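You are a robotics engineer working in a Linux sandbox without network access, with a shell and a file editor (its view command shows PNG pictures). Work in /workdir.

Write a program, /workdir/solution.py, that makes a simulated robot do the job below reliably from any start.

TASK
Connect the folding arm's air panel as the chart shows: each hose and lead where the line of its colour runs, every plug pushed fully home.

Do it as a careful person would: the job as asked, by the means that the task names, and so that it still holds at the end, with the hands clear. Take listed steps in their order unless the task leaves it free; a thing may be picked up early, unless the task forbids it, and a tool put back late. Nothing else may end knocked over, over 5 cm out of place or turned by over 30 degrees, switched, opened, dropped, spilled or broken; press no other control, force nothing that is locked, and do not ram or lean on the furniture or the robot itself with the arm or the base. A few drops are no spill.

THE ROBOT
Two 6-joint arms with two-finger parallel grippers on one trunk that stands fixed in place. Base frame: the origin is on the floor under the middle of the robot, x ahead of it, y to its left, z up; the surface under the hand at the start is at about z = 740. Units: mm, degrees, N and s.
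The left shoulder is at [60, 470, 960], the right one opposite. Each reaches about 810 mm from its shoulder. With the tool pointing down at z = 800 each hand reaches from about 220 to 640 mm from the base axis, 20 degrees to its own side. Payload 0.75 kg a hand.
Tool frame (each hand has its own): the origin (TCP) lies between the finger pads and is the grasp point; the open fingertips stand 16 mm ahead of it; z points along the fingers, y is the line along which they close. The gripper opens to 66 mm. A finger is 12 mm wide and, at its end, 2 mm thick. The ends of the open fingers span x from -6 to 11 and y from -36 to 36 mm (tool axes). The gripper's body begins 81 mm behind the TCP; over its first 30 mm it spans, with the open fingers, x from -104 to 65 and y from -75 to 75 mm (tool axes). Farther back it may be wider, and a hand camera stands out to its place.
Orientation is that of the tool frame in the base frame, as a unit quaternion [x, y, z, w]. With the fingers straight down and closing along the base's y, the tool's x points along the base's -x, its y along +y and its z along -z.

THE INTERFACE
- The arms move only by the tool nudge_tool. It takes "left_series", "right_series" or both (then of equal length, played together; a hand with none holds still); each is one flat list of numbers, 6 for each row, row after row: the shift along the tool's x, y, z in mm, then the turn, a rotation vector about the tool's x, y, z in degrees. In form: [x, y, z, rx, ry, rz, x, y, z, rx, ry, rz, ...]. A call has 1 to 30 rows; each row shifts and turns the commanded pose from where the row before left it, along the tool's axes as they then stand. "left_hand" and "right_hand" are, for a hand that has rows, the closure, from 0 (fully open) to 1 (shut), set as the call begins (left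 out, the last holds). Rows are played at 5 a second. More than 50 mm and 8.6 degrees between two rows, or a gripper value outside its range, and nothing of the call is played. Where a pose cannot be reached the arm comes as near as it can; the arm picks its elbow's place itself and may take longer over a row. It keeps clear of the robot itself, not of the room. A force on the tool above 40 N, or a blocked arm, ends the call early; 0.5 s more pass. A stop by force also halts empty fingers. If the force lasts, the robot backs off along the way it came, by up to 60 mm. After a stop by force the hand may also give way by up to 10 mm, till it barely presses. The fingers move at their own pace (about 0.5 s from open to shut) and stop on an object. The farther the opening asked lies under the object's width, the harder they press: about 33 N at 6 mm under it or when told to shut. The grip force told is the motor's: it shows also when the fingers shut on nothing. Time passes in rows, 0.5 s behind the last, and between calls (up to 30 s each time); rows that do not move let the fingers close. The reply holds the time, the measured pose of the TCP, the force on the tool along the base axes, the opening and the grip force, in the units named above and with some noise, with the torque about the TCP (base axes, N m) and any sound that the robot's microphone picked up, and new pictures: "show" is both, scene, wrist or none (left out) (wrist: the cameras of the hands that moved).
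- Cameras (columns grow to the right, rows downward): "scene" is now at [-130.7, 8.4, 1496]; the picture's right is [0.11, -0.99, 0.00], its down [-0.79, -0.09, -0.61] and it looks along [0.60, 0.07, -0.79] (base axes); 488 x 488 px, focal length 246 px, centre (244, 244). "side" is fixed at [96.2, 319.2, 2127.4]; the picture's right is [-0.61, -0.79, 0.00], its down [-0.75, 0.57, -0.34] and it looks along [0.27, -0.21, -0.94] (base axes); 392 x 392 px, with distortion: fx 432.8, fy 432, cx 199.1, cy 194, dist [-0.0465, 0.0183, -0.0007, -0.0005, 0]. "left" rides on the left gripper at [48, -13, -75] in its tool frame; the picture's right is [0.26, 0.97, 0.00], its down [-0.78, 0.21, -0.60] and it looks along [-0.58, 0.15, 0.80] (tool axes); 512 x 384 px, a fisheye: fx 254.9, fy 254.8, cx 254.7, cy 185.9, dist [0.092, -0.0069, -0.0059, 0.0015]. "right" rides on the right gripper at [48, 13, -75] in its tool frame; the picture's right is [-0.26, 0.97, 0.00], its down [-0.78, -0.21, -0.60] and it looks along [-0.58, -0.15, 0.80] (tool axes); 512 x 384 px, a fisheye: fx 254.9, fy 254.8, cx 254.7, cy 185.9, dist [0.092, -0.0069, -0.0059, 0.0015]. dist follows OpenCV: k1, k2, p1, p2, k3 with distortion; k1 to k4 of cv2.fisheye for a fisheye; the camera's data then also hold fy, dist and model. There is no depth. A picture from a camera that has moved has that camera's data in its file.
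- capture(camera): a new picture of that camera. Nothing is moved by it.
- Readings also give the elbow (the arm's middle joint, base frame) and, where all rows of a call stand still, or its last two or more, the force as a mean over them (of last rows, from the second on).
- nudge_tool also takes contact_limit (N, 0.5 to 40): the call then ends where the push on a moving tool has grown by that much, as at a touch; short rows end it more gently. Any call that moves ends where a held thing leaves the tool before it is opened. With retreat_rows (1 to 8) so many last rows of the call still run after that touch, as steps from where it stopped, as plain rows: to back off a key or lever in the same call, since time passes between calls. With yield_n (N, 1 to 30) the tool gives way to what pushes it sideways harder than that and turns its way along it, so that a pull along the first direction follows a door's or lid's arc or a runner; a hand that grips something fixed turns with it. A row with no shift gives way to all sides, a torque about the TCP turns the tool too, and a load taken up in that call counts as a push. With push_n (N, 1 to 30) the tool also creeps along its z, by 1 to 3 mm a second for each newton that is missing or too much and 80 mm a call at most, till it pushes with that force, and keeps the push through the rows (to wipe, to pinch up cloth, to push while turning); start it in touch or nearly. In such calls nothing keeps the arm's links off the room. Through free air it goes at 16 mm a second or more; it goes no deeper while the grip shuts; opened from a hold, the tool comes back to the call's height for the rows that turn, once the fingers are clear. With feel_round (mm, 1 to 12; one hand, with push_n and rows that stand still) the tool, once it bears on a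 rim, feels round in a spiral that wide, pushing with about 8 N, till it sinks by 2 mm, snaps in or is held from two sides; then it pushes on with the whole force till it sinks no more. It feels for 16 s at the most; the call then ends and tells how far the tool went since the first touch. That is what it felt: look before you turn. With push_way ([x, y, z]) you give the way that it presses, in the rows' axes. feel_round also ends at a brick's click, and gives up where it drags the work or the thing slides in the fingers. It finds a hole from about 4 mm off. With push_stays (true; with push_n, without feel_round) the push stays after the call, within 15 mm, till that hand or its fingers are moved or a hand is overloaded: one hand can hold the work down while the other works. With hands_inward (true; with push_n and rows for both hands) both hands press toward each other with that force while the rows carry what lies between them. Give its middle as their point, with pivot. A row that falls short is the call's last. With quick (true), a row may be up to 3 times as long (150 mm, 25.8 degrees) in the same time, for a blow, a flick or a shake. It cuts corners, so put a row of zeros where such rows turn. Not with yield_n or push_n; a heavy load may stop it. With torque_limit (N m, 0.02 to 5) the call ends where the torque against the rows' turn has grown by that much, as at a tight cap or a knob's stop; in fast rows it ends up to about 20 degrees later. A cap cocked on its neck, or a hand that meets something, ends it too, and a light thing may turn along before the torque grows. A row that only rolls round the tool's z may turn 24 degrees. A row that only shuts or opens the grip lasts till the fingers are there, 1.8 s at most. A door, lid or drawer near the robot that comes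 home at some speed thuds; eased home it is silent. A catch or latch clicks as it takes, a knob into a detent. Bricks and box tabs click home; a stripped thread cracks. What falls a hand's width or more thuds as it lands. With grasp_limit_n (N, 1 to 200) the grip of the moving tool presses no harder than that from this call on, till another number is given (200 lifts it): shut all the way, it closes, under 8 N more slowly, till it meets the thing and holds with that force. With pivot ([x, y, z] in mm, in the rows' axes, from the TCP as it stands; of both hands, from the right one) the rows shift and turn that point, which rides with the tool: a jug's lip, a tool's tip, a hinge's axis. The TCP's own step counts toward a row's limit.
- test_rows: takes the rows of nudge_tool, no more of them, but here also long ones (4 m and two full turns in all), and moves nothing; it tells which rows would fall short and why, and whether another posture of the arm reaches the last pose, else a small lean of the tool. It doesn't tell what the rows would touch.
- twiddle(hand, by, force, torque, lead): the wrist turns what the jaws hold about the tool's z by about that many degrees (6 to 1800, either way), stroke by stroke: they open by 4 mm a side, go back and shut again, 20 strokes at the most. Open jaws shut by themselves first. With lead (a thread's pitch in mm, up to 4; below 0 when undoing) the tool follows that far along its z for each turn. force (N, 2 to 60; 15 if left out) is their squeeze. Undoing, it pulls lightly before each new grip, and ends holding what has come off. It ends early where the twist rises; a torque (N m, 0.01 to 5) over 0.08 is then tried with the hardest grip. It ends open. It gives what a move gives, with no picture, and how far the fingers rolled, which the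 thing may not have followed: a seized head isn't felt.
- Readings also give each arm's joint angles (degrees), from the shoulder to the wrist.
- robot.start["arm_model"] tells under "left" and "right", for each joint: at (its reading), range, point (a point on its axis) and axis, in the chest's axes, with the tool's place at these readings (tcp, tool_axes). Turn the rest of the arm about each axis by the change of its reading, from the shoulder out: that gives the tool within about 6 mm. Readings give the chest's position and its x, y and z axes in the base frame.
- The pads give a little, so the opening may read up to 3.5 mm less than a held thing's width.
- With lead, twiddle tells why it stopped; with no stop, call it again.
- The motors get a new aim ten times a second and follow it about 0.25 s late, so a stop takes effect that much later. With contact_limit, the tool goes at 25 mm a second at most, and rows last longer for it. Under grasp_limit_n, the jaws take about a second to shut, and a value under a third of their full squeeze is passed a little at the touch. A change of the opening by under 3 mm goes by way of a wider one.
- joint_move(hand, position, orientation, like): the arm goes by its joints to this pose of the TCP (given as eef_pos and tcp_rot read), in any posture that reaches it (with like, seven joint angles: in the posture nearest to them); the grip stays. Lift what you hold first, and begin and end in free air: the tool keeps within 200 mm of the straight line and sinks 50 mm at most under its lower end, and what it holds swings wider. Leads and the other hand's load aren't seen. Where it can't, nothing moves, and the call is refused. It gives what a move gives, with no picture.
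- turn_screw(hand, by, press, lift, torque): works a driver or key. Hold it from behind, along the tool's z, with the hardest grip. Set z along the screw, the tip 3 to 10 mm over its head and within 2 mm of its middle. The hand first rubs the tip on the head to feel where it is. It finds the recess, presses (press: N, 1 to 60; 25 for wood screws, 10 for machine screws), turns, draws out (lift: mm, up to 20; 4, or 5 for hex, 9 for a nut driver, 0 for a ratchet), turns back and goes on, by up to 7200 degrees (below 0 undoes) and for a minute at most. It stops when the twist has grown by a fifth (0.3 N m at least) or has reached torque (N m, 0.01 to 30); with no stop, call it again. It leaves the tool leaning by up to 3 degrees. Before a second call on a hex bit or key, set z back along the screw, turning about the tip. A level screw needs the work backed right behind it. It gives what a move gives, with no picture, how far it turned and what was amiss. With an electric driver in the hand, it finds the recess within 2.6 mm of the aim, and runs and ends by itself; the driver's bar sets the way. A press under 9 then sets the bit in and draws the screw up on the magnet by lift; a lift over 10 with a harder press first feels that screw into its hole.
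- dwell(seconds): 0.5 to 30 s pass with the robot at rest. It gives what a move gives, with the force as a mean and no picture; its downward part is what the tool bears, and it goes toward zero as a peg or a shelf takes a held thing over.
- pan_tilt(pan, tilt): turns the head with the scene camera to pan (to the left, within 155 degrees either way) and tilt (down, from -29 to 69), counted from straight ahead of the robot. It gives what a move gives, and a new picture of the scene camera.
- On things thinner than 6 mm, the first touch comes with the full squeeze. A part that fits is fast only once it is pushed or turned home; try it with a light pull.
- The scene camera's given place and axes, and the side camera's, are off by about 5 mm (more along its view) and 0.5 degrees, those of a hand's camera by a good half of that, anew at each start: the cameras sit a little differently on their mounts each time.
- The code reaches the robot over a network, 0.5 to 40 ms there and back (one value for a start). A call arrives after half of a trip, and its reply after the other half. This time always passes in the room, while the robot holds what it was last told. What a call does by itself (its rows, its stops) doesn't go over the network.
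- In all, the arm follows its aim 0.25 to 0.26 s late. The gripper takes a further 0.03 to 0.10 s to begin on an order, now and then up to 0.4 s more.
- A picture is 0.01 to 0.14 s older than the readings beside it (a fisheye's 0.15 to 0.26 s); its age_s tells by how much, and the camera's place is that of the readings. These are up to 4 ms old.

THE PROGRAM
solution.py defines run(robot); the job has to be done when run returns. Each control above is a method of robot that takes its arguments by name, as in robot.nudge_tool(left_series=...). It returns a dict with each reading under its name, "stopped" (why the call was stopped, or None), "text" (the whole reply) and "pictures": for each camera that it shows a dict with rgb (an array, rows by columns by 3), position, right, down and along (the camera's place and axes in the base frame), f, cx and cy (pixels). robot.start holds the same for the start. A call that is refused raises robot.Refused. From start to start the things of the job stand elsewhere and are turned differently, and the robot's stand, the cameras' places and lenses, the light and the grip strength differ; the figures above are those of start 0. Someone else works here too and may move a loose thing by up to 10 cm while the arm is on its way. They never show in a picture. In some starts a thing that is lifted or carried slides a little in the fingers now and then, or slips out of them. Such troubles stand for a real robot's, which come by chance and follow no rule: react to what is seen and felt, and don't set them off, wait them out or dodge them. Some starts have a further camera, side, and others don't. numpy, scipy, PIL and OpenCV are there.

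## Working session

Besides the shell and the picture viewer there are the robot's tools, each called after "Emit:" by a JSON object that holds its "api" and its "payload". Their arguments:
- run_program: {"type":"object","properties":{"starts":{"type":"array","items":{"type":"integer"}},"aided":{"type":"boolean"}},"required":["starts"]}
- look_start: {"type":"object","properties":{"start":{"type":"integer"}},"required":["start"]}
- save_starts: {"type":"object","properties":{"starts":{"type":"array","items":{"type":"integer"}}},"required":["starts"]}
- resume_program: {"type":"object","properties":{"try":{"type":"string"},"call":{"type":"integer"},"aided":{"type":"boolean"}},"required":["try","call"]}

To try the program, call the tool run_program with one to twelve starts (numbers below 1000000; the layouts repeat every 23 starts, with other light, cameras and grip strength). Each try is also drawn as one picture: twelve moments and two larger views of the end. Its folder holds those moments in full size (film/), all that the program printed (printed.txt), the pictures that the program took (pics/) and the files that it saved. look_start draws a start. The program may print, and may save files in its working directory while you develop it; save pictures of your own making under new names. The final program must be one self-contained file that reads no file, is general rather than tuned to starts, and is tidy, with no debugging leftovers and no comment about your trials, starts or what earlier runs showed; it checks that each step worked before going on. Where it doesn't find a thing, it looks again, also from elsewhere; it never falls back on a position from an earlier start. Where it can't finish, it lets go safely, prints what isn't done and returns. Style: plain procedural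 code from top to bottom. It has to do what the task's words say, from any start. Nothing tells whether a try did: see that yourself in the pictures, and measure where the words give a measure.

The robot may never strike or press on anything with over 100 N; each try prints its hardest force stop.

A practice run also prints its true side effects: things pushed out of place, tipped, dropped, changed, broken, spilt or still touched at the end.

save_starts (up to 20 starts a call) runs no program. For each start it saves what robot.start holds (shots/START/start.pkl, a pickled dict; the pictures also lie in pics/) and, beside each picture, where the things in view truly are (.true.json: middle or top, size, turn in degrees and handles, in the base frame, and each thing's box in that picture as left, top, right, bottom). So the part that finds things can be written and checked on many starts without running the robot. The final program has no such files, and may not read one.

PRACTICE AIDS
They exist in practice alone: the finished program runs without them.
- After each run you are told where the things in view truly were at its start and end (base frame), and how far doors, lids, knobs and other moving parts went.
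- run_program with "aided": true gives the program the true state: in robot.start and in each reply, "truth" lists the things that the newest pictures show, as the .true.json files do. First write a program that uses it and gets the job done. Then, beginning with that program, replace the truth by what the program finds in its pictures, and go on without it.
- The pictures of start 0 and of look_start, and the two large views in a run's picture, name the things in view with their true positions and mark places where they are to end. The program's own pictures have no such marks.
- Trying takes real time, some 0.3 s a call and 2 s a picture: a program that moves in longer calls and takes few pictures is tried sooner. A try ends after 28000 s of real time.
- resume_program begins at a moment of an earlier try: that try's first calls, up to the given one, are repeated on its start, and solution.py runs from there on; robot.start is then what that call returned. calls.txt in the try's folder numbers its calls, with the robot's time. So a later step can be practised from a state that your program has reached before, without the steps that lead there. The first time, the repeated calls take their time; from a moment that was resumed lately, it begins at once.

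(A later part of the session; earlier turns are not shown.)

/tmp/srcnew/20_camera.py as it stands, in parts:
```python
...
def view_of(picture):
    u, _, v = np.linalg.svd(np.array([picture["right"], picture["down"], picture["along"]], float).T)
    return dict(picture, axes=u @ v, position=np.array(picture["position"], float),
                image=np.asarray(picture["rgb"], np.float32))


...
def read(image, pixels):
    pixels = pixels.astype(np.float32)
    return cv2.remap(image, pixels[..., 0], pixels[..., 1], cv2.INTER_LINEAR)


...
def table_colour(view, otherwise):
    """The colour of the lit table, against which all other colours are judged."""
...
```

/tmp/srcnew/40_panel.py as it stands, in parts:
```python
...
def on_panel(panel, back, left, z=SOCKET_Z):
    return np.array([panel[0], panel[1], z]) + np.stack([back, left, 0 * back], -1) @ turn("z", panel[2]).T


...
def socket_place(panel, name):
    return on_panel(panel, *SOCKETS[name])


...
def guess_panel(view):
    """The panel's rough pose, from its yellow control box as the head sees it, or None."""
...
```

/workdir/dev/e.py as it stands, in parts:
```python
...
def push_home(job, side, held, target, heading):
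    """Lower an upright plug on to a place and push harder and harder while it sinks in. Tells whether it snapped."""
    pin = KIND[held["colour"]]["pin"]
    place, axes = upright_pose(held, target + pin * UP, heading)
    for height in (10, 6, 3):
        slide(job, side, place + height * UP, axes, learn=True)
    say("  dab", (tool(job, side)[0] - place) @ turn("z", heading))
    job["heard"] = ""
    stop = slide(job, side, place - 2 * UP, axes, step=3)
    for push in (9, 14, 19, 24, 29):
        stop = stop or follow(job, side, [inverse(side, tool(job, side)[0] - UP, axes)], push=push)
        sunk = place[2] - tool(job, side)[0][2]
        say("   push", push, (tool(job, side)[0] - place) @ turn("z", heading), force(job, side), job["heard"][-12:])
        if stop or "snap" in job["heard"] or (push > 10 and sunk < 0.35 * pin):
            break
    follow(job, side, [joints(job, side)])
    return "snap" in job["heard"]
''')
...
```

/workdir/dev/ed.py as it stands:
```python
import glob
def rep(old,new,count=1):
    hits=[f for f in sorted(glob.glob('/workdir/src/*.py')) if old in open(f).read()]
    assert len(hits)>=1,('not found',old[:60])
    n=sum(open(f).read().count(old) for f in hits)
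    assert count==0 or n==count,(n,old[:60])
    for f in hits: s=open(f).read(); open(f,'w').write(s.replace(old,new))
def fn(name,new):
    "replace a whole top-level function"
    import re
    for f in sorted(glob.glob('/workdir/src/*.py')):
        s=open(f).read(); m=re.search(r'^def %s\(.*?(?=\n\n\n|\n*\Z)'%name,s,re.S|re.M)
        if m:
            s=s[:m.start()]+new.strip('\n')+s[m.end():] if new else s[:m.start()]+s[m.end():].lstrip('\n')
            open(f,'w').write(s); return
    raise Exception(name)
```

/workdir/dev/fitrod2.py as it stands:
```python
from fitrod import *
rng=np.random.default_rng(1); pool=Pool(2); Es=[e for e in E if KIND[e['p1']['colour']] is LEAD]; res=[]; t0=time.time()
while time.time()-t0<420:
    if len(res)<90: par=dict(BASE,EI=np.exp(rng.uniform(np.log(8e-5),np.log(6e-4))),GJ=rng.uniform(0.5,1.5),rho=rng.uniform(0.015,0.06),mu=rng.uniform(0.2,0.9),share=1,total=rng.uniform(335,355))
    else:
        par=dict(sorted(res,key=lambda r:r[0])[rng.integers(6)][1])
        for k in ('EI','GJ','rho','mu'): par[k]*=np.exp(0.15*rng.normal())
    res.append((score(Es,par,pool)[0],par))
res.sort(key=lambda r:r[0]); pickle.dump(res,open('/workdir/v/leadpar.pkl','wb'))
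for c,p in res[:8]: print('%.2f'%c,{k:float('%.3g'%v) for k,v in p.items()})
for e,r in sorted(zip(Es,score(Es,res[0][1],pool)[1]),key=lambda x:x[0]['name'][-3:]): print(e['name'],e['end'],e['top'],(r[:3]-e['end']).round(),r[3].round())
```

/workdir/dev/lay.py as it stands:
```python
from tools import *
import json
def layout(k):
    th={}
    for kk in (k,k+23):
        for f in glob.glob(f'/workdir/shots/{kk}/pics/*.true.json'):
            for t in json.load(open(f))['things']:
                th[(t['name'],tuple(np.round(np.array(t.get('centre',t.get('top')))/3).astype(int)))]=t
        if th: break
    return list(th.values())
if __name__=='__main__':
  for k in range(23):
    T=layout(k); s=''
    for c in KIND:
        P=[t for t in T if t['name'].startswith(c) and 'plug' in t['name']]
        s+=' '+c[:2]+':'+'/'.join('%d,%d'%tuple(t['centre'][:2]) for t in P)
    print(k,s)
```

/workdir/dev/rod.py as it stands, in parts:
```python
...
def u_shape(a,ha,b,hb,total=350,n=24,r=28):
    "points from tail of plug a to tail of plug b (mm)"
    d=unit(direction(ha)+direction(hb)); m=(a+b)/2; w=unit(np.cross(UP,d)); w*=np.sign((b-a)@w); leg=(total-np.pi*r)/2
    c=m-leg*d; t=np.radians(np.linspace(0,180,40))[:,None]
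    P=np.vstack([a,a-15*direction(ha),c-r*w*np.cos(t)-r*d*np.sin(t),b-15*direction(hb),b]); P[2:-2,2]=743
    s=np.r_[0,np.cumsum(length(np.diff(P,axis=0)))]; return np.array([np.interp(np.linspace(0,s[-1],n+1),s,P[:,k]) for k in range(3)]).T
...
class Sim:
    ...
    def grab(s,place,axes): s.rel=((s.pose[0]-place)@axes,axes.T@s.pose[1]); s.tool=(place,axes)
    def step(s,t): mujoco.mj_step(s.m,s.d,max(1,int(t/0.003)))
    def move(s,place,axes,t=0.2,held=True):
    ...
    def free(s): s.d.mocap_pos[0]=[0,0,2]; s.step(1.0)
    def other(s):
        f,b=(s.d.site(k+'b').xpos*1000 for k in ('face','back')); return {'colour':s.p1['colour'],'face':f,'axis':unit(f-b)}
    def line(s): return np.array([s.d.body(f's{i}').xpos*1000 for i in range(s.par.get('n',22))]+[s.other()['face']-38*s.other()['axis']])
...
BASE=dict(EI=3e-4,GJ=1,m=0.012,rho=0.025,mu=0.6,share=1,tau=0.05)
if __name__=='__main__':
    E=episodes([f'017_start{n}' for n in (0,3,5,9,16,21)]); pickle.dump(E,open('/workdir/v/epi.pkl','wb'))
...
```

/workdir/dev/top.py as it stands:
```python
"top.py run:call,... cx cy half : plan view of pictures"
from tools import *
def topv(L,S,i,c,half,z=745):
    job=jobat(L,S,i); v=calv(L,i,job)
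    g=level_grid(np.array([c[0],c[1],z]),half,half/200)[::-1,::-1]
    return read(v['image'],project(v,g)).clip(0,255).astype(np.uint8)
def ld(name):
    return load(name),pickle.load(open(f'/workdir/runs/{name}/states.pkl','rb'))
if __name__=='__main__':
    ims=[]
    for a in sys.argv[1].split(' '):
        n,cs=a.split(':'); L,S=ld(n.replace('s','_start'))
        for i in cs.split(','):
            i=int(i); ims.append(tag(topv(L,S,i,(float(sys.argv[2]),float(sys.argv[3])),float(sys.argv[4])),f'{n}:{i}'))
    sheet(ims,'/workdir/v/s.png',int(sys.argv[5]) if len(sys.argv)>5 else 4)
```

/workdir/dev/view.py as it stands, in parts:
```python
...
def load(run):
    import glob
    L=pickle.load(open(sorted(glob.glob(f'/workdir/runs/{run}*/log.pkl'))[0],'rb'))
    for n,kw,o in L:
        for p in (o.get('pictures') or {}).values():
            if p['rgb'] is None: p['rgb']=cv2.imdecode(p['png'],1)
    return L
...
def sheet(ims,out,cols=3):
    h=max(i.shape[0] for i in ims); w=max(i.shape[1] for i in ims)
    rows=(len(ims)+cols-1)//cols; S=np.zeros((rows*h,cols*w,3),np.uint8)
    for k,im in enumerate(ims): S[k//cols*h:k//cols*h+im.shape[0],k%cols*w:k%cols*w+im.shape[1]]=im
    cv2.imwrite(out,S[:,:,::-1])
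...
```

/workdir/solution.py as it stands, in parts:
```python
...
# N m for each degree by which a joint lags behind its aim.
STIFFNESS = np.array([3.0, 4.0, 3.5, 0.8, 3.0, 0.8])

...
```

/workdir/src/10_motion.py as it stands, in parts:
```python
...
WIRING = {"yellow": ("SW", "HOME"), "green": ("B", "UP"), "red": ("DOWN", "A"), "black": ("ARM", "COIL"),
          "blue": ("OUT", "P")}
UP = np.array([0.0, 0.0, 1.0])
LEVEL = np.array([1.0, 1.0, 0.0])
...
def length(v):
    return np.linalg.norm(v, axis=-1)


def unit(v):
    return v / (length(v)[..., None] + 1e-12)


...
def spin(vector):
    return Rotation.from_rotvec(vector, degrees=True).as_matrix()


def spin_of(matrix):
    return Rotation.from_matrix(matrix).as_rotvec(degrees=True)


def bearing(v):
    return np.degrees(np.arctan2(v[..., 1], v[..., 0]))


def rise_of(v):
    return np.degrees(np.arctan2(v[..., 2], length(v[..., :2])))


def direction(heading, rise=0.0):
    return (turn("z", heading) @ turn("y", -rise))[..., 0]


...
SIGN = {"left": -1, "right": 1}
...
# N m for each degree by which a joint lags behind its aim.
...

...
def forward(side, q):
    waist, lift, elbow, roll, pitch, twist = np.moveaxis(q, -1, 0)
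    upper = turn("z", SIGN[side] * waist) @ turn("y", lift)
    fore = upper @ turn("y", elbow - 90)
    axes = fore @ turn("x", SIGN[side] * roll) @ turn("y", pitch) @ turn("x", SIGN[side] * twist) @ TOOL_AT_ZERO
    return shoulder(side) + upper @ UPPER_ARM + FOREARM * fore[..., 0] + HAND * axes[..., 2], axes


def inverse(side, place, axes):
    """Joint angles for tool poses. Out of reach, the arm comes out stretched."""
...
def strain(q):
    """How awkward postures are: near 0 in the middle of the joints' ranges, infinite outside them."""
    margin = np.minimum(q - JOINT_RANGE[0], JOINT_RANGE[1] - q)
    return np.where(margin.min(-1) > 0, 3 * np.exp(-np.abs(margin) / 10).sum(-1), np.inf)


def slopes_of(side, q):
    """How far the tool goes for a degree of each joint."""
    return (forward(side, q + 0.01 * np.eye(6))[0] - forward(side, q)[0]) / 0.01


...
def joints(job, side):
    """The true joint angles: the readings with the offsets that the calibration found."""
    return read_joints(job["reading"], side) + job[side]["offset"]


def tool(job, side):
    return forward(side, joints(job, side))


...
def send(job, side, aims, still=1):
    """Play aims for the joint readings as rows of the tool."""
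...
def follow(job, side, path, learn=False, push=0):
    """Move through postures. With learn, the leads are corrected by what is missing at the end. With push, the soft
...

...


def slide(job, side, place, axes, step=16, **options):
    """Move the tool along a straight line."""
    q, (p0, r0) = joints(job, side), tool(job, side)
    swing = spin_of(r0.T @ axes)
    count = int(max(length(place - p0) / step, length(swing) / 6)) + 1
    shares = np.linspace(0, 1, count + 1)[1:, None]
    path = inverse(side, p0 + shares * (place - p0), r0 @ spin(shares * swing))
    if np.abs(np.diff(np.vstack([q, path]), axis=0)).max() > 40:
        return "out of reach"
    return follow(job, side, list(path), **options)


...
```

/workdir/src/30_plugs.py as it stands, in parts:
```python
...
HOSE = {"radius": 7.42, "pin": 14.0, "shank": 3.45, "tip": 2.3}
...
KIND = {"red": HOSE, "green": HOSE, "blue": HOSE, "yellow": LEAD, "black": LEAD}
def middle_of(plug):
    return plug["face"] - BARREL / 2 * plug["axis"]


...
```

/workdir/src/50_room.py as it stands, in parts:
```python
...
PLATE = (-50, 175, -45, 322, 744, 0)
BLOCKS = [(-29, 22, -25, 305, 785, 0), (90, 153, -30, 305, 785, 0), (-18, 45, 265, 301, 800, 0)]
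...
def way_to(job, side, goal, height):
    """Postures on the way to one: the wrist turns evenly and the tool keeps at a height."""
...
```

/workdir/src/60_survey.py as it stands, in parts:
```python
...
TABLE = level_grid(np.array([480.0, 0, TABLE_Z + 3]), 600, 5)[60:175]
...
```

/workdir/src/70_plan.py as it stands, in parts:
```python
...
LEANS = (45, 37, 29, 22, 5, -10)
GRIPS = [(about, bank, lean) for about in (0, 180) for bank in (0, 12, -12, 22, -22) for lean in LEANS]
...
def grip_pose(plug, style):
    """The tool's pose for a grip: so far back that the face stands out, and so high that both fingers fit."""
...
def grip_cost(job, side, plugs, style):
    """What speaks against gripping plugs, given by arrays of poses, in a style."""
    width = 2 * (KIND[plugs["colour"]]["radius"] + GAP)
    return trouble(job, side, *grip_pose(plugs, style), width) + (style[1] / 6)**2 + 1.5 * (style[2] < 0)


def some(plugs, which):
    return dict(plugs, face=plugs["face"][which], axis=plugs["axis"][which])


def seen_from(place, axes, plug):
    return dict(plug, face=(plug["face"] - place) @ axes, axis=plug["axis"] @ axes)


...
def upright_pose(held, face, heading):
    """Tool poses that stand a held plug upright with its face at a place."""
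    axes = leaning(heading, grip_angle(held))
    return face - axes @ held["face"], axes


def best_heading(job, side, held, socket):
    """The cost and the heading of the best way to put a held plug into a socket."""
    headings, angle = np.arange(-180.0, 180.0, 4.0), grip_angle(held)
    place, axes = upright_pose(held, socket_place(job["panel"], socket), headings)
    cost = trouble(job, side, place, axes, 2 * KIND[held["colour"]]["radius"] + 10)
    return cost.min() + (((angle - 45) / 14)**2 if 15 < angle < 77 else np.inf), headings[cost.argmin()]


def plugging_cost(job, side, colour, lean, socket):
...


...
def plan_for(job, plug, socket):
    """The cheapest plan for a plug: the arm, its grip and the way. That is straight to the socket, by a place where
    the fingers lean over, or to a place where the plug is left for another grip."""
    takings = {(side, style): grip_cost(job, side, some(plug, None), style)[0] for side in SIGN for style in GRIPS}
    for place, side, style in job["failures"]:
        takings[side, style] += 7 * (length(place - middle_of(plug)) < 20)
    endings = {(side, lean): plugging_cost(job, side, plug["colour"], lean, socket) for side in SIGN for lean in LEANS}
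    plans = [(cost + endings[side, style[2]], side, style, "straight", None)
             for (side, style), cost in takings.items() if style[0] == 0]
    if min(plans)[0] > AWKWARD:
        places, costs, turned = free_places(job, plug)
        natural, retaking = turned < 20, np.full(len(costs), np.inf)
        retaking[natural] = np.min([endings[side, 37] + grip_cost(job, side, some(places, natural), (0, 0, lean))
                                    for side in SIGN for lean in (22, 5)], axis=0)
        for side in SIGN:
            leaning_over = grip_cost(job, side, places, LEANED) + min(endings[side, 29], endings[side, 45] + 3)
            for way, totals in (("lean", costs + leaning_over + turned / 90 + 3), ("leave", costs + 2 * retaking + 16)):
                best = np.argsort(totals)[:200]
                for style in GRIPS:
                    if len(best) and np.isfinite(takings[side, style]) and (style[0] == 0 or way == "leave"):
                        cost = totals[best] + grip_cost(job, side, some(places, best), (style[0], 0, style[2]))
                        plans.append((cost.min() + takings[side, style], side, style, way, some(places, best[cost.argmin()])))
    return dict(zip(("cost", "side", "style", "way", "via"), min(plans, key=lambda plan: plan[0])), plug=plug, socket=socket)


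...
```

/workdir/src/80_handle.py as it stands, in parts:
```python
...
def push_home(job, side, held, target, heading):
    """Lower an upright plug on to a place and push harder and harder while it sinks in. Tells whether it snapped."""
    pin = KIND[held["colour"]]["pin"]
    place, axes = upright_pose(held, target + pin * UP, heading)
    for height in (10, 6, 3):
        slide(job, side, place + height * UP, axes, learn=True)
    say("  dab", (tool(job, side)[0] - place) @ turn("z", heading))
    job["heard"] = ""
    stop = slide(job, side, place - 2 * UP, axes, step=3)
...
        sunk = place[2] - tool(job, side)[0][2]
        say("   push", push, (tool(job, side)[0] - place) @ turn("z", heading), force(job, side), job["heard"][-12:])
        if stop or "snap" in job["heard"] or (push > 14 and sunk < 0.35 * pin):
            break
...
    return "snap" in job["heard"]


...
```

```bash
cd /workdir/dev; mkdir -p ../old/v6; cp ../src/* ../old/v6/; python3 - <<'E'
from ed import *
rep("STIFFNESS = np.array([3.0, 4.0, 3.5, 0.8, 3.0, 0.8])","STIFFNESS = np.array([3.0, 4.0, 5.0, 1.3, 3.0, 0.8])")
rep('''def slide(job, side, place''','''def bear_down(job, side, force):
    """Wind up the soft joints by what the motors lack to press straight down with so many newtons."""
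    lacking = force * UP - job["reading"][side + "_contact_force"]
    return send(job, side, [job[side]["aim"] - np.degrees(slopes_of(side, joints(job, side)) @ lacking) / 1000 / STIFFNESS])


def slide(job, side, place''')
rep('''    for push in (9, 14, 19, 24, 29):
        stop = stop or follow(job, side, [inverse(side, tool(job, side)[0] - UP, axes)], push=push)''','''    for push in (9, 13, 16, 19, 22, 25, 28, 31, 33):
        stop = stop or bear_down(job, side, push)''')
rep("(push > 10 and sunk < 0.35 * pin)","(push > 14 and sunk < 0.35 * pin)")
rep('''    follow(job, side, [joints(job, side)])
    return "snap"''','''    bear_down(job, side, 0)
    return "snap"''')
E
```

```text
(no output)
```

```bash
cd /workdir/dev; cat > mklay.py <<'E'
from lay import *
out={}
for k in range(23):
    st=pickle.load(open(f'/workdir/shots/{k}/start.pkl','rb')); v=view_of(st['pictures']['scene']); v['table']=table_colour(v,np.array([190.,175,150]))
    pan=guess_panel(v); T=layout(k); P={}
    for c in KIND:
        ps=[]
        cab=[t for t in T if t['name'].startswith(c) and 'plug' not in t['name']]
        for t in T:
            if t['name'].startswith(c) and 'plug' in t['name'] and all(length(np.array(t['centre'])[:2]-(p['face']-12*p['axis'])[:2])>10 for p in ps):
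                a=direction(t['yaw']+90.); ce=np.array(t['centre'])*LEVEL+(740+KIND[c]['radius'])*UP
                if a@(ce-cab[0]['centre'])<0: a=-a
                ps.append(dict(colour=c,face=ce+12*a,axis=a))
        P[c]=sorted(ps,key=lambda p:p['face'][0])
    out[k]=dict(panel=pan,plugs=P); print(k,None if pan is None else pan.round(),' '.join(c[:2]+'%d/%d'%tuple(bearing(p['axis']) for p in P[c]) for c in P))
pickle.dump(out,open('/workdir/v/lays.pkl','wb'))
E
python3 mklay.py
```

```text
0 [423. -22.   0.] re-78/-80 gr58/63 bl-120/-121 ye-56/-54 bl114/122
1 [435. -74.   0.] re-69/-68 gr117/136 bl-95/-94 ye-103/-133 bl108/122
2 [451. -94.   0.] re-79/-77 gr94/99 bl-127/-126 ye-127/-158 bl117/125
3 [431. -74.   0.] re-91/-90 gr98/103 bl-84/-84 ye-160/170 bl96/104
4 [443. -82.   0.] re-52/-52 gr117/123 bl-59/-58 ye-99/-129 bl93/101
5 [443. -70.   0.] re-81/-80 gr77/82 bl-76/-76 ye-153/178 bl111/119
6 [ 427. -102.    0.] re-91/-89 gr105/151 bl-63/-62 ye-138/-167 bl52/59
7 [443. -94.   0.] re-49/-49 gr90/94 bl-94/-91 ye-139/-167 bl86/0
8 [427. -86.   0.] re-96/-95 gr130/135 bl-67/-67 ye-136/-166 bl113/121
9 [435. -86.   0.] re-103/-100 gr112/117 bl-117/-117 ye-68/-67 bl94/102
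10 [ 499. -106.    0.] re-88/-87 gr63/69 bl-103/-103 ye-155/176 bl106/114
11 [ 427. -102.    0.] re-58/-108 gr101/93 bl-69/-68 ye-72/-105 bl69/56
12 [443. -94.   0.] re-89/-87 gr109/114 bl-121/-120 ye-165/165 bl76/84
13 [439. -86.   0.] re-78/-76 gr62/67 bl-63/-62 ye-123/-154 bl71/79
14 [435. -78.   0.] re-74/-73 gr82/88 bl-59/-58 ye-130/-158 bl105/113
15 [ 451. -178.    0.] re-83/-89 gr115/121 bl-113/-112 ye-67/-68 bl110/118
16 [443. -74.   0.] re-83/-82 gr113/113 bl-99/-98 ye-117/-147 bl72/87
17 [431. -74.   0.] re-80/-78 gr96/101 bl-63/-62 ye-136/-166 bl62/70
18 [447. -70.   0.] re-81/-82 gr114/119 bl-117/-118 ye-157/174 bl108/116
19 [427. -78.   0.] re-91/-90 gr106/111 bl-78/-78 ye-147/-177 bl132/140
20 [431. -30.   0.] re-69/-68 gr72/77 bl-111/-109 ye-138/-167 bl129/137
21 [ 431. -170.    0.] re-78/-76 gr89/95 bl-88/-87 ye-122/-153 bl104/112
22 [ 443. -182.    0.] re-123/-127 gr93/99 bl-127/-126 ye-148/-171 bl124/132
```

```bash
cd /workdir/dev; python3 - <<'E'
from tools import *
D=pickle.load(open('/workdir/v/lays.pkl','rb'))
for k,d in D.items():
    y=d['panel'][1]; d['panel']=np.array([460.,-42 if y>-50 else -88 if y>-140 else -184,0.])
    for c,ps in d['plugs'].items():
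        ce=[p['face']-12*p['axis'] for p in ps]; a=unit(np.cross(UP,ce[1]-ce[0])); a*=np.sign(a[1])*(1 if c in('green','black') else -1)
        d['plugs'][c]=[dict(colour=c,face=x+12*a,axis=a) for x in ce]
pickle.dump(D,open('/workdir/v/lays2.pkl','wb'))
for c in KIND: print(c,[int(bearing(D[k]['plugs'][c][0]['axis'])) for k in D])
E
cat > strat.py <<'E'
from rod import *
from multiprocessing import Pool
D=pickle.load(open('/workdir/v/lays2.pkl','rb'))
say=say_if=lambda *a:None
import tools; tools.say=tools.say_if=say
PAR={'hose':dict(BASE,EI=2.4e-4,GJ=1.2,rho=0.033,mu=0.42),'lead':dict(BASE,EI=3e-4,GJ=0.7,rho=0.03,mu=0.3)}
def params(col,rng):
    p=dict(PAR['hose' if KIND[col] is HOSE else 'lead'])
    for k,s in (('EI',.2),('GJ',.2),('rho',.15),('mu',.25)): p[k]*=np.exp(s*rng.normal())
    return p
def mkjob(k,home,foot):
    job={'panel':D[k]['panel'],'home':list(home),'failures':[],'chart':[(foot,500,-140,460,1010,0.45)],'cables':{'x':np.zeros(TABLE.shape[:2])}}
    for s in SIGN: job[s]={'width':14}
    return job
def second_cost(job,plug,sock):
    m=middle_of(plug)
    if m[2]>762 or abs(rise_of(plug['axis']))>40: return 50,None
    tk={(s,st):grip_cost(job,s,some(plug,None),st)[0] for s in SIGN for st in GRIPS}
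    en={(s,l):plugging_cost(job,s,plug['colour'],l,sock) for s in SIGN for l in LEANS}
    c=[(v+en[s,st[2]],s,st) for (s,st),v in tk.items() if st[0]==0]+[(v+8+en[s,29],s,st) for (s,st),v in tk.items() if st[0]==0]+[(v+25,s,st) for (s,st),v in tk.items()]
    b=min(c); return min(b[0],50),b[1:]
class Arm:
    def __init__(s,job,side,sim,q): s.job,s.side,s.sim,s.q=job,side,sim,q; s.log=[]; s.bad=0
    def follow(s,path,held=True):
        for q in path:
            p,r=forward(s.side,q); s.sim.move(p,r,0.2,held); s.q=q
            if held is not None: s.log.append(s.sim.line()) if len(s.log)<0 else 0
    def slide(s,place,axes,step=22,held=True):
        p0,r0=forward(s.side,s.q); sw=spin_of(r0.T@axes); n=int(max(length(place-p0)/step,length(sw)/6))+1; sh=np.linspace(0,1,n+1)[1:,None]
        path=inverse(s.side,p0+sh*(place-p0),r0@spin(sh*sw)); s.bad+=not np.isfinite(strain(path)).all(); s.follow(path,held)
    def travel(s,goal,h,held=True):
        tools.joints=lambda job,side:s.q
        s.bad+=not np.isfinite(strain(goal)); s.follow(way_to(s.job,s.side,goal,h),held)
    def wait(s,t): s.sim.step(t)
ORDER=list(WIRING)
def first(k,col,which,carry,seed=0,sock=None,home=None):
    rng=np.random.default_rng(seed*1000+k); foot=rng.uniform(210,290)
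    home=[n for c in ORDER[:ORDER.index(col)] for n in WIRING[c]] if home is None else home
    job=mkjob(k,home,foot); sock=sock or WIRING[col][0]; p1,p2=D[k]['plugs'][col][::1 if which==0 else -1]
    c,side,style=min((grip_cost(job,s,some(p1,None),st)[0]+plugging_cost(job,s,col,st[2],sock),s,st) for s in (['right'] if col in('green','black') else ['left']) for st in GRIPS if st[:2]==(0,0) or (st[0]==0 and st[2] in (37,29)))
    if not np.isfinite(c): return dict(k=k,cost=np.nan,c1=c)
    sim=Sim(p1,p2,job['panel'],params(col,rng),foot); pl,ax=grip_pose(p1,style); sim.grab(pl,ax); held=seen_from(pl,ax,p1)
    arm=Arm(job,side,sim,inverse(side,pl,ax)); arm.slide(pl+50*UP,ax); arm.wait(0.5)
    tgt=socket_place(job['panel'],sock); psi=carry(arm,job,side,held,sock,tgt)
    arm.slide(*upright_pose(held,tgt,psi),step=10); sim.free(); o=sim.other(); job['home'].append(sock)
    s2=[n for n in WIRING[col] if n!=sock][0]; c2,how=second_cost(job,o,s2); d=middle_of(o)-tgt
    return dict(k=k,cost=c2,c1=c,how=how,b=bearing(d),d=length(d*LEVEL),h=bearing(o['axis']),z=middle_of(o)[2],bad=arm.bad,psi=psi,line=sim.line(),o=o)
def plain(dpsi=0):
    def carry(arm,job,side,held,sock,tgt):
        psi=best_heading(job,side,held,sock)[1]+dpsi; arm.travel(inverse(side,*upright_pose(held,tgt+55*UP,psi)),870); return psi
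    return carry
def staged(beta,dist,high,low=None,dpsi=0,psi0=None,wait=0.5):
    def carry(arm,job,side,held,sock,tgt):
        psi=best_heading(job,side,held,sock)[1]+dpsi; st=(tgt+dist*direction(float(beta)))*LEVEL
        hs=np.arange(-180.,180,6); q=inverse(side,*upright_pose(held,st+high*UP,hs)); q2=inverse(side,*upright_pose(held,st+(low or high)*UP,hs))
        cost=strain(q)+strain(q2)+(((hs-(psi if psi0 is None else psi0)+180)%360-180)/30)**2; j=cost.argmin()
        arm.travel(q[j],high); arm.wait(wait)
        if low: arm.slide(*upright_pose(held,st+low*UP,hs[j]))
        arm.slide(*upright_pose(held,tgt+55*UP,psi)); return psi
    return carry
def _job(a): return first(a[0],a[1],a[2],eval(a[3]),*a[4:])
POOL=[]
def trial(col,which,carry,seeds=1,ks=range(23),show=False,*more):
    if not POOL: POOL.append(Pool(2))
    R=POOL[0].map(_job,[(k,col,which,carry,s,*more) for k in ks for s in range(seeds)]); ok=[r for r in R if np.isfinite(r['cost'])]; c=np.array([r['cost'] for r in ok])
    A=lambda n:np.array([r[n] for r in ok]); cm=lambda a:np.degrees(np.angle(np.exp(1j*np.radians(a)).mean())); sd=lambda a:np.degrees(np.sqrt(-2*np.log(abs(np.exp(1j*np.radians(a)).mean()))))
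    print('%s %d %-34s n%d bad%d  <7:%2d <20:%2d <40:%2d lost:%2d | b%.0f±%.0f d%.0f±%.0f h%.0f±%.0f c1 %.1f'%(col[:3],which,carry,len(ok),(A('bad')>0).sum(),(c<7).sum(),((c>=7)&(c<20)).sum(),((c>=20)&(c<40)).sum(),(c>=40).sum(),cm(A('b')),sd(A('b')),A('d').mean(),A('d').std(),cm(A('h')),sd(A('h')),np.median(A('c1'))),flush=True)
    if show:
        for r in ok: print('  ',r['k'],'%.0f'%r['cost'],r['how'],'b%.0f d%.0f h%.0f z%.0f psi%.0f'%(r['b'],r['d'],r['h'],r['z'],r['psi']))
    return R
if __name__=='__main__':
    t=time.time()
    for col in WIRING:
        for which in (0,1): trial(col,which,'plain()')
    print(time.time()-t)
E
sleep 200; cat /workdir/v/fit2.txt | grep -v WARN
```

```text
red [-68, -76, -86, -98, -60, -88, -98, -53, -104, -90, -97, -100, -96, -85, -82, -99, -91, -87, -74, -98, -76, -85, -122]
green [53, 114, 88, 94, 113, 71, 97, 82, 125, 108, 58, 97, 104, 58, 77, 111, 113, 92, 109, 102, 67, 85, 88]
blue [-113, -88, -121, -79, -53, -70, -56, -88, -61, -112, -98, -63, -114, -56, -52, -106, -92, -56, -129, -72, -104, -81, -120]
yellow [-58, -59, -85, -118, -55, -110, -94, -94, -92, -54, -111, -93, -122, -82, -87, -66, -74, -93, -113, -104, -94, -80, -102]
black [105, 100, 109, 88, 85, 104, 28, 83, 105, 85, 98, 41, 68, 62, 97, 102, 62, 54, 100, 124, 121, 96, 116]
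```

```bash
cd /workdir/dev; sleep 45; cat /workdir/v/fit2.txt | grep -v WARN; pgrep -f fitrod2
```

```text
6223
6228
6229
```

```bash
cd /workdir/dev; while pgrep -f fitrod2.py >/dev/null; do sleep 3; done; cat /workdir/v/fit2.txt | grep -v WARN
```

```text
1.67 {'EI': 0.000322, 'GJ': 0.54, 'm': 0.012, 'rho': 0.0341, 'mu': 0.224, 'share': 1.0, 'tau': 0.05, 'total': 340.0}
1.78 {'EI': 0.00024, 'GJ': 1.33, 'm': 0.012, 'rho': 0.0244, 'mu': 0.291, 'share': 1.0, 'tau': 0.05, 'total': 343.0}
1.81 {'EI': 0.000351, 'GJ': 0.688, 'm': 0.012, 'rho': 0.0327, 'mu': 0.362, 'share': 1.0, 'tau': 0.05, 'total': 352.0}
1.84 {'EI': 0.000277, 'GJ': 1.29, 'm': 0.012, 'rho': 0.0248, 'mu': 0.274, 'share': 1.0, 'tau': 0.05, 'total': 343.0}
1.85 {'EI': 0.000508, 'GJ': 0.54, 'm': 0.012, 'rho': 0.0388, 'mu': 0.522, 'share': 1.0, 'tau': 0.05, 'total': 336.0}
1.87 {'EI': 0.00033, 'GJ': 0.564, 'm': 0.012, 'rho': 0.0373, 'mu': 0.203, 'share': 1.0, 'tau': 0.05, 'total': 340.0}
1.88 {'EI': 0.000322, 'GJ': 0.679, 'm': 0.012, 'rho': 0.0328, 'mu': 0.204, 'share': 1.0, 'tau': 0.05, 'total': 340.0}
1.92 {'EI': 0.000248, 'GJ': 1.37, 'm': 0.012, 'rho': 0.0239, 'mu': 0.273, 'share': 1.0, 'tau': 0.05, 'total': 343.0}
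start0bla [625. -83. 752.] 873.0 [-17.  -8.  -2.] 854.0
start3bla [ 620. -134.  752.] 859.0 [ 0.  5. -2.] 858.0
start5bla [ 575. -143.  750.] 849.0 [ 40. -15.  -3.] 853.0
start9bla [ 544. -172.  747.] 845.0 [66.  9. -1.] 854.0
start21bla [ 533. -284.  747.] 847.0 [-1. -7. -0.] 857.0
start0yel [705. 318. 746.] 843.0 [   4. -162.    1.] 849.0
start3yel [637. 192. 749.] 852.0 [17. 10. -3.] 847.0
start5yel [654. 162. 752.] 877.0 [ 9. 24. -6.] 847.0
start9yel [720. 158. 746.] 845.0 [0. 4. 1.] 850.0
start16yel [806. 271. 747.] 851.0 [-163.  -83.   -0.] 845.0
start21yel [642.  90. 746.] 848.0 [-20.   3.   6.] 845.0
```

```bash
cd /workdir/dev; sed -i "s/'lead':dict(BASE,EI=3e-4,GJ=0.7,rho=0.03,mu=0.3)/'lead':dict(BASE,EI=2.8e-4,GJ=0.9,rho=0.03,mu=0.35,total=343)/" strat.py; python3 strat.py 2>&1 | grep -v WARN | tail -20
```

```text
yel 0 plain()                            n23 bad0  <7: 0 <20: 3 <40: 6 lost:14 | b40±24 d135±62 h51±48 c1 3.2
yel 1 plain()                            n17 bad0  <7: 0 <20:11 <40: 5 lost: 1 | b88±17 d154±36 h127±13 c1 4.7
gre 0 plain()                            n23 bad0  <7: 2 <20: 2 <40:18 lost: 1 | b-115±29 d140±36 h-152±51 c1 1.5
gre 1 plain()                            n23 bad0  <7: 0 <20: 4 <40:19 lost: 0 | b-131±16 d196±27 h-160±17 c1 1.5
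red 0 plain()                            n23 bad0  <7: 2 <20:21 <40: 0 lost: 0 | b102±23 d86±33 h129±20 c1 1.4
red 1 plain()                            n23 bad0  <7:21 <20: 2 <40: 0 lost: 0 | b132±6 d165±25 h163±6 c1 1.6
bla 0 plain()                            n23 bad0  <7: 1 <20:15 <40: 4 lost: 3 | b-62±32 d75±26 h-92±45 c1 2.9
bla 1 plain()                            n22 bad0  <7: 7 <20:15 <40: 0 lost: 0 | b-116±14 d130±26 h-155±12 c1 3.4
blu 0 plain()                            n23 bad0  <7:13 <20: 9 <40: 0 lost: 1 | b124±31 d119±41 h160±47 c1 1.5
blu 1 plain()                            n23 bad0  <7:23 <20: 0 <40: 0 lost: 0 | b139±18 d184±20 h171±21 c1 1.5
71.96938347816467
```

```bash
cd /workdir/dev; cat > s1.py <<'E'
from strat import *
for which in (0,1):
  for c in ('staged(90,200,1000)','staged(120,200,1000)','staged(150,200,1000)','staged(120,250,1000)','staged(120,200,1000,870)','staged(150,220,1000,870)','staged(120,280,1000,900)','staged(135,260,870)','staged(120,200,1000,None,40)','staged(150,200,1000,None,70)','plain(40)','plain(70)'):
    trial('yellow',which,c)
E
python3 s1.py 2>&1 | grep -v WARN | tail -30
```

```text
yel 0 staged(90,200,1000)                n23 bad0  <7: 0 <20: 1 <40:16 lost: 6 | b70±18 d116±41 h58±25 c1 3.2
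yel 0 staged(120,200,1000)               n23 bad0  <7: 0 <20: 2 <40:11 lost:10 | b68±16 d117±45 h75±24 c1 3.2
yel 0 staged(150,200,1000)               n23 bad0  <7: 0 <20: 6 <40:14 lost: 3 | b97±17 d107±17 h118±42 c1 3.2
yel 0 staged(120,250,1000)               n23 bad0  <7: 0 <20: 5 <40:16 lost: 2 | b85±20 d113±28 h76±25 c1 3.2
yel 0 staged(120,200,1000,870)           n23 bad0  <7: 0 <20: 5 <40:14 lost: 4 | b79±23 d130±45 h57±27 c1 3.2
yel 0 staged(150,220,1000,870)           n23 bad0  <7: 0 <20:15 <40: 6 lost: 2 | b112±18 d128±31 h106±46 c1 3.2
yel 0 staged(120,280,1000,900)           n23 bad0  <7: 1 <20:10 <40:11 lost: 1 | b97±27 d133±36 h81±28 c1 3.2
yel 0 staged(135,260,870)                n23 bad0  <7: 1 <20: 6 <40: 5 lost:11 | b53±16 d152±67 h47±32 c1 3.2
yel 0 staged(120,200,1000,None,40)       n23 bad23  <7: 3 <20: 3 <40:13 lost: 4 | b82±23 d122±48 h81±41 c1 3.2
yel 0 staged(150,200,1000,None,70)       n23 bad0  <7: 0 <20: 7 <40: 8 lost: 8 | b134±17 d90±22 h119±17 c1 3.2
yel 0 plain(40)                          n23 bad23  <7: 1 <20:10 <40: 7 lost: 5 | b58±10 d156±40 h32±40 c1 3.2
yel 0 plain(70)                          n23 bad0  <7: 1 <20: 7 <40:13 lost: 2 | b57±10 d156±36 h40±47 c1 3.2
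yel 1 staged(90,200,1000)                n17 bad0  <7: 0 <20: 3 <40:14 lost: 0 | b74±8 d191±11 h105±8 c1 4.7
yel 1 staged(120,200,1000)               n17 bad0  <7: 0 <20:14 <40: 3 lost: 0 | b95±5 d158±16 h132±5 c1 4.7
yel 1 staged(150,200,1000)               n17 bad0  <7: 0 <20: 6 <40:11 lost: 0 | b122±12 d132±15 h164±11 c1 4.7
yel 1 staged(120,250,1000)               n17 bad0  <7: 0 <20:14 <40: 3 lost: 0 | b99±5 d184±18 h131±4 c1 4.7
yel 1 staged(120,200,1000,870)           n17 bad0  <7: 0 <20:14 <40: 3 lost: 0 | b97±5 d159±15 h126±26 c1 4.7
yel 1 staged(150,220,1000,870)           n17 bad0  <7: 0 <20: 6 <40:11 lost: 0 | b127±10 d140±15 h165±17 c1 4.7
yel 1 staged(120,280,1000,900)           n17 bad0  <7: 0 <20:14 <40: 3 lost: 0 | b100±5 d186±22 h132±4 c1 4.7
yel 1 staged(135,260,870)                n17 bad0  <7: 1 <20: 8 <40: 6 lost: 2 | b88±15 d130±27 h117±37 c1 4.7
yel 1 staged(120,200,1000,None,40)       n17 bad17  <7: 0 <20:14 <40: 3 lost: 0 | b96±4 d172±17 h131±4 c1 4.7
yel 1 staged(150,200,1000,None,70)       n17 bad0  <7: 0 <20:14 <40: 3 lost: 0 | b119±11 d155±17 h158±10 c1 4.7
yel 1 plain(40)                          n17 bad17  <7: 0 <20:13 <40: 4 lost: 0 | b88±16 d145±29 h122±44 c1 4.7
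yel 1 plain(70)                          n17 bad0  <7: 0 <20:12 <40: 5 lost: 0 | b88±15 d147±33 h125±45 c1 4.7
```

```bash
cd /workdir/dev; cat >> strat.py <<'E'
def others(k,col):
    "points of the cables that still lie on the table"
    P=[]
    for c in ORDER[ORDER.index(col)+1:]:
        a,b=D[k]['plugs'][c]; P+=list(u_shape(a['face']-38*a['axis'],bearing(a['axis']),b['face']-38*b['axis'],bearing(b['axis']),n=40))+[p['face']-x*p['axis'] for p in(a,b) for x in(-10,0,14,28)]
    return np.array(P+[[0,0,0]])
def badness(r,col):
    if not np.isfinite(r['cost']): return np.nan
    c=r['cost']; near=length(others(r['k'],col)-middle_of(r['o'])).min()
    return (0 if c<7 else 0.7+(c-7)/13*0.6 if c<20 else 3 if c<40 else 8)+4*(r['bad']>0)+0.8*(near<25)+0.7*(r['z']>752)
def quiet(col,which,carry,ks,seed=0,*more):
    if not POOL: POOL.append(Pool(2))
    return np.nanmean([badness(r,col) for r in POOL[0].map(_job,[(k,col,which,carry,seed,*more) for k in ks])])
def explore(col,which,gen,secs,ks=(0,2,5,9,12,16,17,21),top=6):
    rng=np.random.default_rng(which); t0=time.time(); res=[]
    while time.time()-t0<secs:
        c=gen(rng); b=quiet(col,which,c,ks[::4])
        if not b>3.5: res.append((quiet(col,which,c,ks,1)*0.8+0.2*np.nan_to_num(b,nan=2),c))
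    res.sort(); print(len(res),'tried')
    for b,c in res[:top]:
        R=trial(col,which,c); print('      badness %.2f (%.2f)'%(np.nanmean([badness(r,col) for r in R]),b))
E
python3 - <<'E'
s=open('/workdir/dev/strat.py').read()
i=s.index("if __name__=='__main__':"); j=s.index('def others(')
open('/workdir/dev/strat.py','w').write(s[:i]+s[j:])
E
cat > s1.py <<'E'
from strat import *
for which in (0,1):
  explore('yellow',which,lambda r:'staged(%d,%d,1000,%s,%d,%d)'%(r.uniform(70,175),r.uniform(130,300),r.choice(['None','880']),r.choice([0,0,70]),r.uniform(-130,110)),190)
E
python3 s1.py 2>&1 | grep -v -i WARN | tail -30
```

```text
44 tried
yel 0 staged(156,229,1000,880,0,-68)     n23 bad0  <7: 0 <20:14 <40: 6 lost: 3 | b121±19 d128±26 h121±50 c1 3.2
      badness 2.65 (1.41)
yel 0 staged(161,237,1000,880,0,-90)     n23 bad0  <7: 1 <20:11 <40: 8 lost: 3 | b126±13 d126±12 h173±33 c1 3.2
      badness 2.73 (1.44)
yel 0 staged(149,204,1000,880,0,-99)     n23 bad0  <7: 0 <20: 8 <40:14 lost: 1 | b114±13 d113±10 h139±49 c1 3.2
      badness 2.68 (1.58)
yel 0 staged(117,265,1000,880,0,-117)    n23 bad0  <7: 1 <20:10 <40:11 lost: 1 | b94±22 d129±39 h69±25 c1 3.2
      badness 2.23 (1.72)
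yel 0 staged(129,145,1000,None,0,-112)   n23 bad0  <7: 0 <20: 8 <40:11 lost: 4 | b65±11 d120±34 h100±40 c1 3.2
      badness 3.30 (1.91)
yel 0 staged(124,145,1000,880,70,7)      n23 bad0  <7: 0 <20: 6 <40:17 lost: 0 | b81±12 d111±18 h98±38 c1 3.2
      badness 2.55 (1.92)
73 tried
yel 1 staged(73,267,1000,880,70,89)      n17 bad0  <7: 5 <20: 9 <40: 3 lost: 0 | b80±4 d215±22 h59±18 c1 4.7
      badness 1.02 (1.18)
yel 1 staged(148,151,1000,880,70,69)     n17 bad0  <7: 7 <20: 6 <40: 4 lost: 0 | b121±10 d168±21 h88±22 c1 4.7
      badness 1.36 (1.22)
yel 1 staged(127,134,1000,880,70,0)      n17 bad0  <7: 3 <20:10 <40: 4 lost: 0 | b100±8 d145±17 h79±36 c1 4.7
      badness 1.45 (1.25)
yel 1 staged(97,251,1000,880,70,53)      n17 bad0  <7: 3 <20:11 <40: 3 lost: 0 | b96±2 d219±18 h74±13 c1 4.7
      badness 1.37 (1.29)
yel 1 staged(91,225,1000,880,70,93)      n17 bad0  <7: 3 <20:11 <40: 3 lost: 0 | b94±3 d223±22 h74±14 c1 4.7
      badness 1.31 (1.31)
yel 1 staged(93,146,1000,880,70,51)      n17 bad0  <7: 2 <20:12 <40: 3 lost: 0 | b92±3 d180±12 h68±26 c1 4.7
      badness 1.31 (1.33)
```

```bash
cd /workdir/dev; cat >> strat.py <<'E'
def picture(Rs,sock,names,half=300):
    ims=[]
    for R,name in zip(Rs,names):
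        im=np.full((400,400,3),235,np.uint8); sc=200/half
        px=lambda p,o:(200-sc*(p-o)[...,1::-1]).astype(np.int32)
        pan=np.array([460.,-88,0]); o=socket_place(pan,sock)
        for a,b,c,d,*_ in [PLATE]+BLOCKS: cv2.rectangle(im,tuple(px(on_panel(pan,float(a),float(c)),o).tolist()),tuple(px(on_panel(pan,float(b),float(d)),o).tolist()),(150,150,150),1)
        for r in R:
            if not np.isfinite(r['cost']): continue
            o=socket_place(D[r['k']]['panel'],sock); c=r['cost']; colr=(0,160,0) if c<7 else (0,0,255) if c<20 else (230,140,0) if c<40 else (255,0,0)
            cv2.polylines(im,[px(r['line'],o)],False,colr,1,cv2.LINE_AA); f,a=r['o']['face'],r['o']['axis']
            cv2.line(im,tuple(px(f,o).tolist()),tuple(px(f-30*a,o).tolist()),colr,4)
        ims.append(tag(im,name))
    sheet(ims,'/workdir/v/s.png',4)
E
cat > s1.py <<'E'
from strat import *
C=[(0,'staged(90,250,1000,880,70,10)'),(0,'staged(100,250,1000,880,70,-30)'),(0,'staged(100,250,1000,880,70,50)'),(0,'staged(100,250,1000,880,70,90)'),(1,'staged(85,250,1000,880,70,90)'),(1,'staged(85,250,1000,880,0,90)'),(1,'staged(100,250,1000,880,70,-70)'),(1,'staged(100,250,1000,880,70,0)')]
picture([trial('yellow',w,c) for w,c in C],'SW',[str(w)+c[6:] for w,c in C])
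E
python3 s1.py 2>&1 | grep -v -i WARN | tail -30
```

```text
yel 0 staged(90,250,1000,880,70,10)      n23 bad0  <7: 0 <20: 2 <40:20 lost: 1 | b63±8 d140±40 h91±15 c1 3.2
yel 0 staged(100,250,1000,880,70,-30)    n23 bad23  <7: 0 <20: 5 <40:18 lost: 0 | b83±16 d126±37 h86±32 c1 3.2
yel 0 staged(100,250,1000,880,70,50)     n23 bad0  <7: 0 <20: 4 <40:19 lost: 0 | b71±7 d135±42 h99±17 c1 3.2
yel 0 staged(100,250,1000,880,70,90)     n23 bad0  <7: 0 <20: 5 <40:18 lost: 0 | b72±7 d135±45 h98±19 c1 3.2
yel 1 staged(85,250,1000,880,70,90)      n17 bad0  <7: 3 <20:11 <40: 3 lost: 0 | b88±3 d221±18 h67±13 c1 4.7
yel 1 staged(85,250,1000,880,0,90)       n17 bad17  <7: 0 <20:10 <40: 7 lost: 0 | b80±5 d224±27 h99±14 c1 4.7
yel 1 staged(100,250,1000,880,70,-70)    n17 bad17  <7: 0 <20:14 <40: 3 lost: 0 | b88±6 d208±19 h94±26 c1 4.7
yel 1 staged(100,250,1000,880,70,0)      n17 bad0  <7: 3 <20:11 <40: 3 lost: 0 | b95±3 d217±21 h76±16 c1 4.7
```

View /workdir/v/s.png

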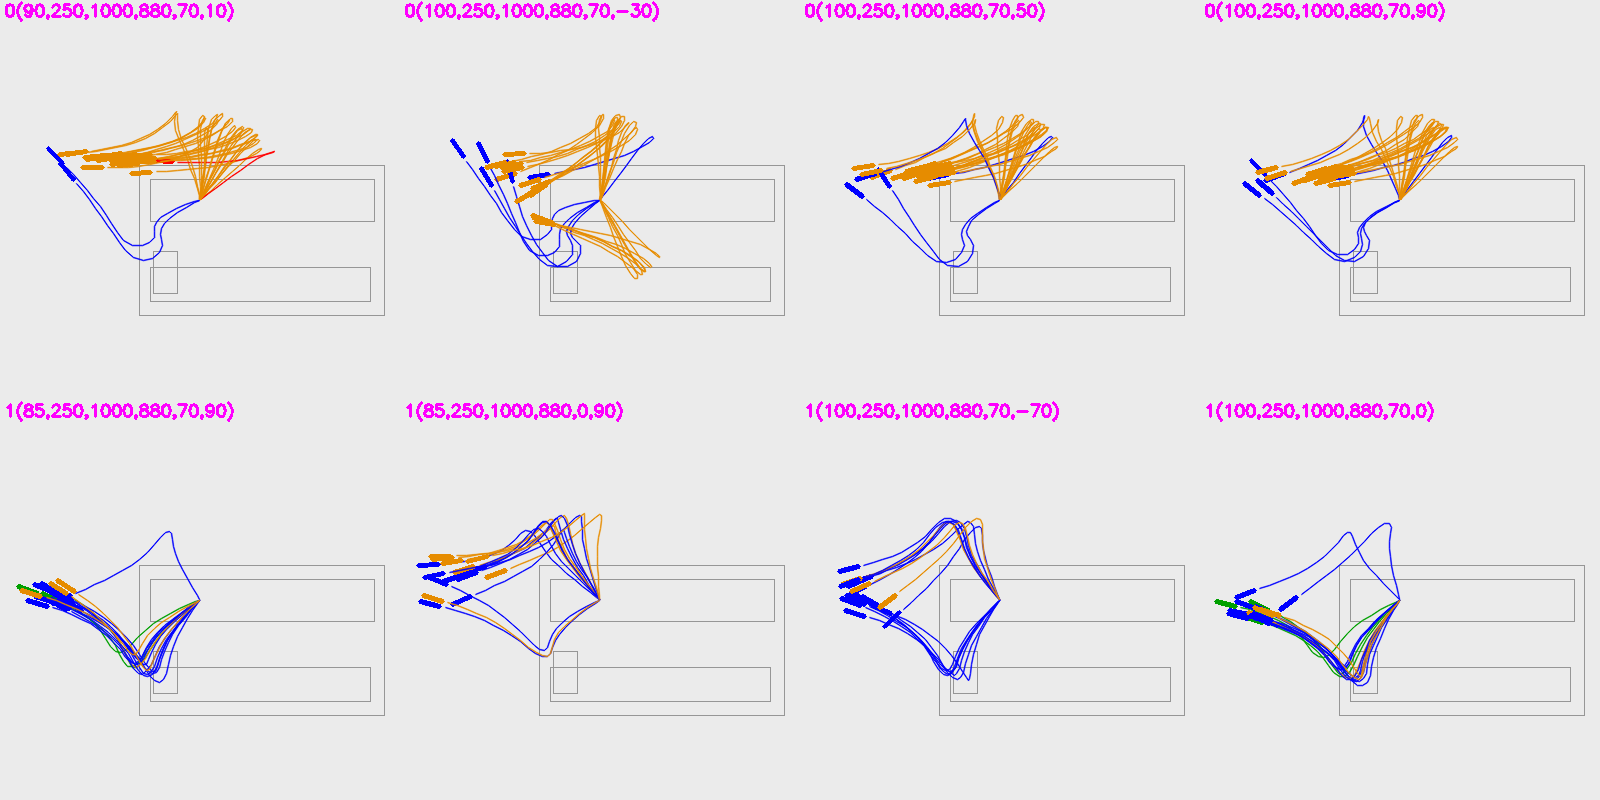

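```bash
cd /workdir/dev; cat > s1.py <<'E'
from strat import *
for which in (0,1):
  explore('green',which,lambda r:'staged(%d,%d,1000,%s,%d,%d)'%(r.uniform(130,230),r.uniform(120,260),r.choice(['None','880']),r.choice([0,30,60,85]),r.uniform(-40,180)),150,top=4)
explore('black',1,lambda r:'staged(%d,%d,1000,%s,%d,%d)'%(r.uniform(-150,-70),r.uniform(120,260),r.choice(['None','880']),r.choice([0,0,-30,-60]),r.uniform(-90,120)),100,top=4)
E
python3 s1.py 2>&1 | grep -v -i WARN | tail -30
```

```text
31 tried
gre 0 staged(175,231,1000,880,0,-28)     n23 bad0  <7: 7 <20:13 <40: 3 lost: 0 | b-159±22 d123±35 h-133±31 c1 1.5
      badness 0.93 (0.78)
gre 0 staged(164,180,1000,880,85,83)     n23 bad0  <7: 2 <20:17 <40: 4 lost: 0 | b-149±12 d97±18 h-162±46 c1 1.5
      badness 1.42 (1.36)
gre 0 staged(136,221,1000,None,0,46)     n23 bad0  <7: 2 <20:17 <40: 4 lost: 0 | b179±25 d95±35 h126±28 c1 1.5
      badness 1.43 (1.45)
gre 0 staged(144,256,1000,None,85,140)   n23 bad0  <7: 5 <20:12 <40: 6 lost: 0 | b160±12 d86±18 h124±37 c1 1.5
      badness 1.50 (1.49)
31 tried
gre 1 staged(149,232,1000,None,0,-22)    n23 bad0  <7: 3 <20:20 <40: 0 lost: 0 | b166±15 d124±25 h144±25 c1 1.5
      badness 1.07 (0.99)
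gre 1 staged(164,225,1000,None,0,-3)     n23 bad0  <7: 3 <20:20 <40: 0 lost: 0 | b-176±11 d134±24 h156±19 c1 1.5
      badness 1.03 (1.21)
gre 1 staged(144,234,1000,None,60,133)   n23 bad2  <7:20 <20: 3 <40: 0 lost: 0 | b138±14 d148±23 h161±14 c1 1.5
      badness 0.94 (1.22)
gre 1 staged(136,255,1000,None,60,168)   n23 bad2  <7:15 <20: 8 <40: 0 lost: 0 | b128±11 d162±22 h155±13 c1 1.5
      badness 1.05 (1.30)
23 tried
bla 1 staged(-133,258,1000,880,-60,-14)  n22 bad0  <7:21 <20: 1 <40: 0 lost: 0 | b-121±4 d215±35 h-106±22 c1 3.4
      badness 0.04 (0.00)
bla 1 staged(-148,189,1000,880,-60,-30)  n22 bad0  <7:19 <20: 3 <40: 0 lost: 0 | b-120±16 d156±29 h-134±47 c1 3.4
      badness 0.13 (0.18)
bla 1 staged(-83,128,1000,880,-60,-55)   n22 bad0  <7:16 <20: 6 <40: 0 lost: 0 | b-88±11 d162±19 h-68±39 c1 3.4
      badness 0.26 (0.20)
bla 1 staged(-97,154,1000,880,-60,-45)   n22 bad0  <7:19 <20: 3 <40: 0 lost: 0 | b-95±7 d181±24 h-72±28 c1 3.4
      badness 0.13 (0.26)
```

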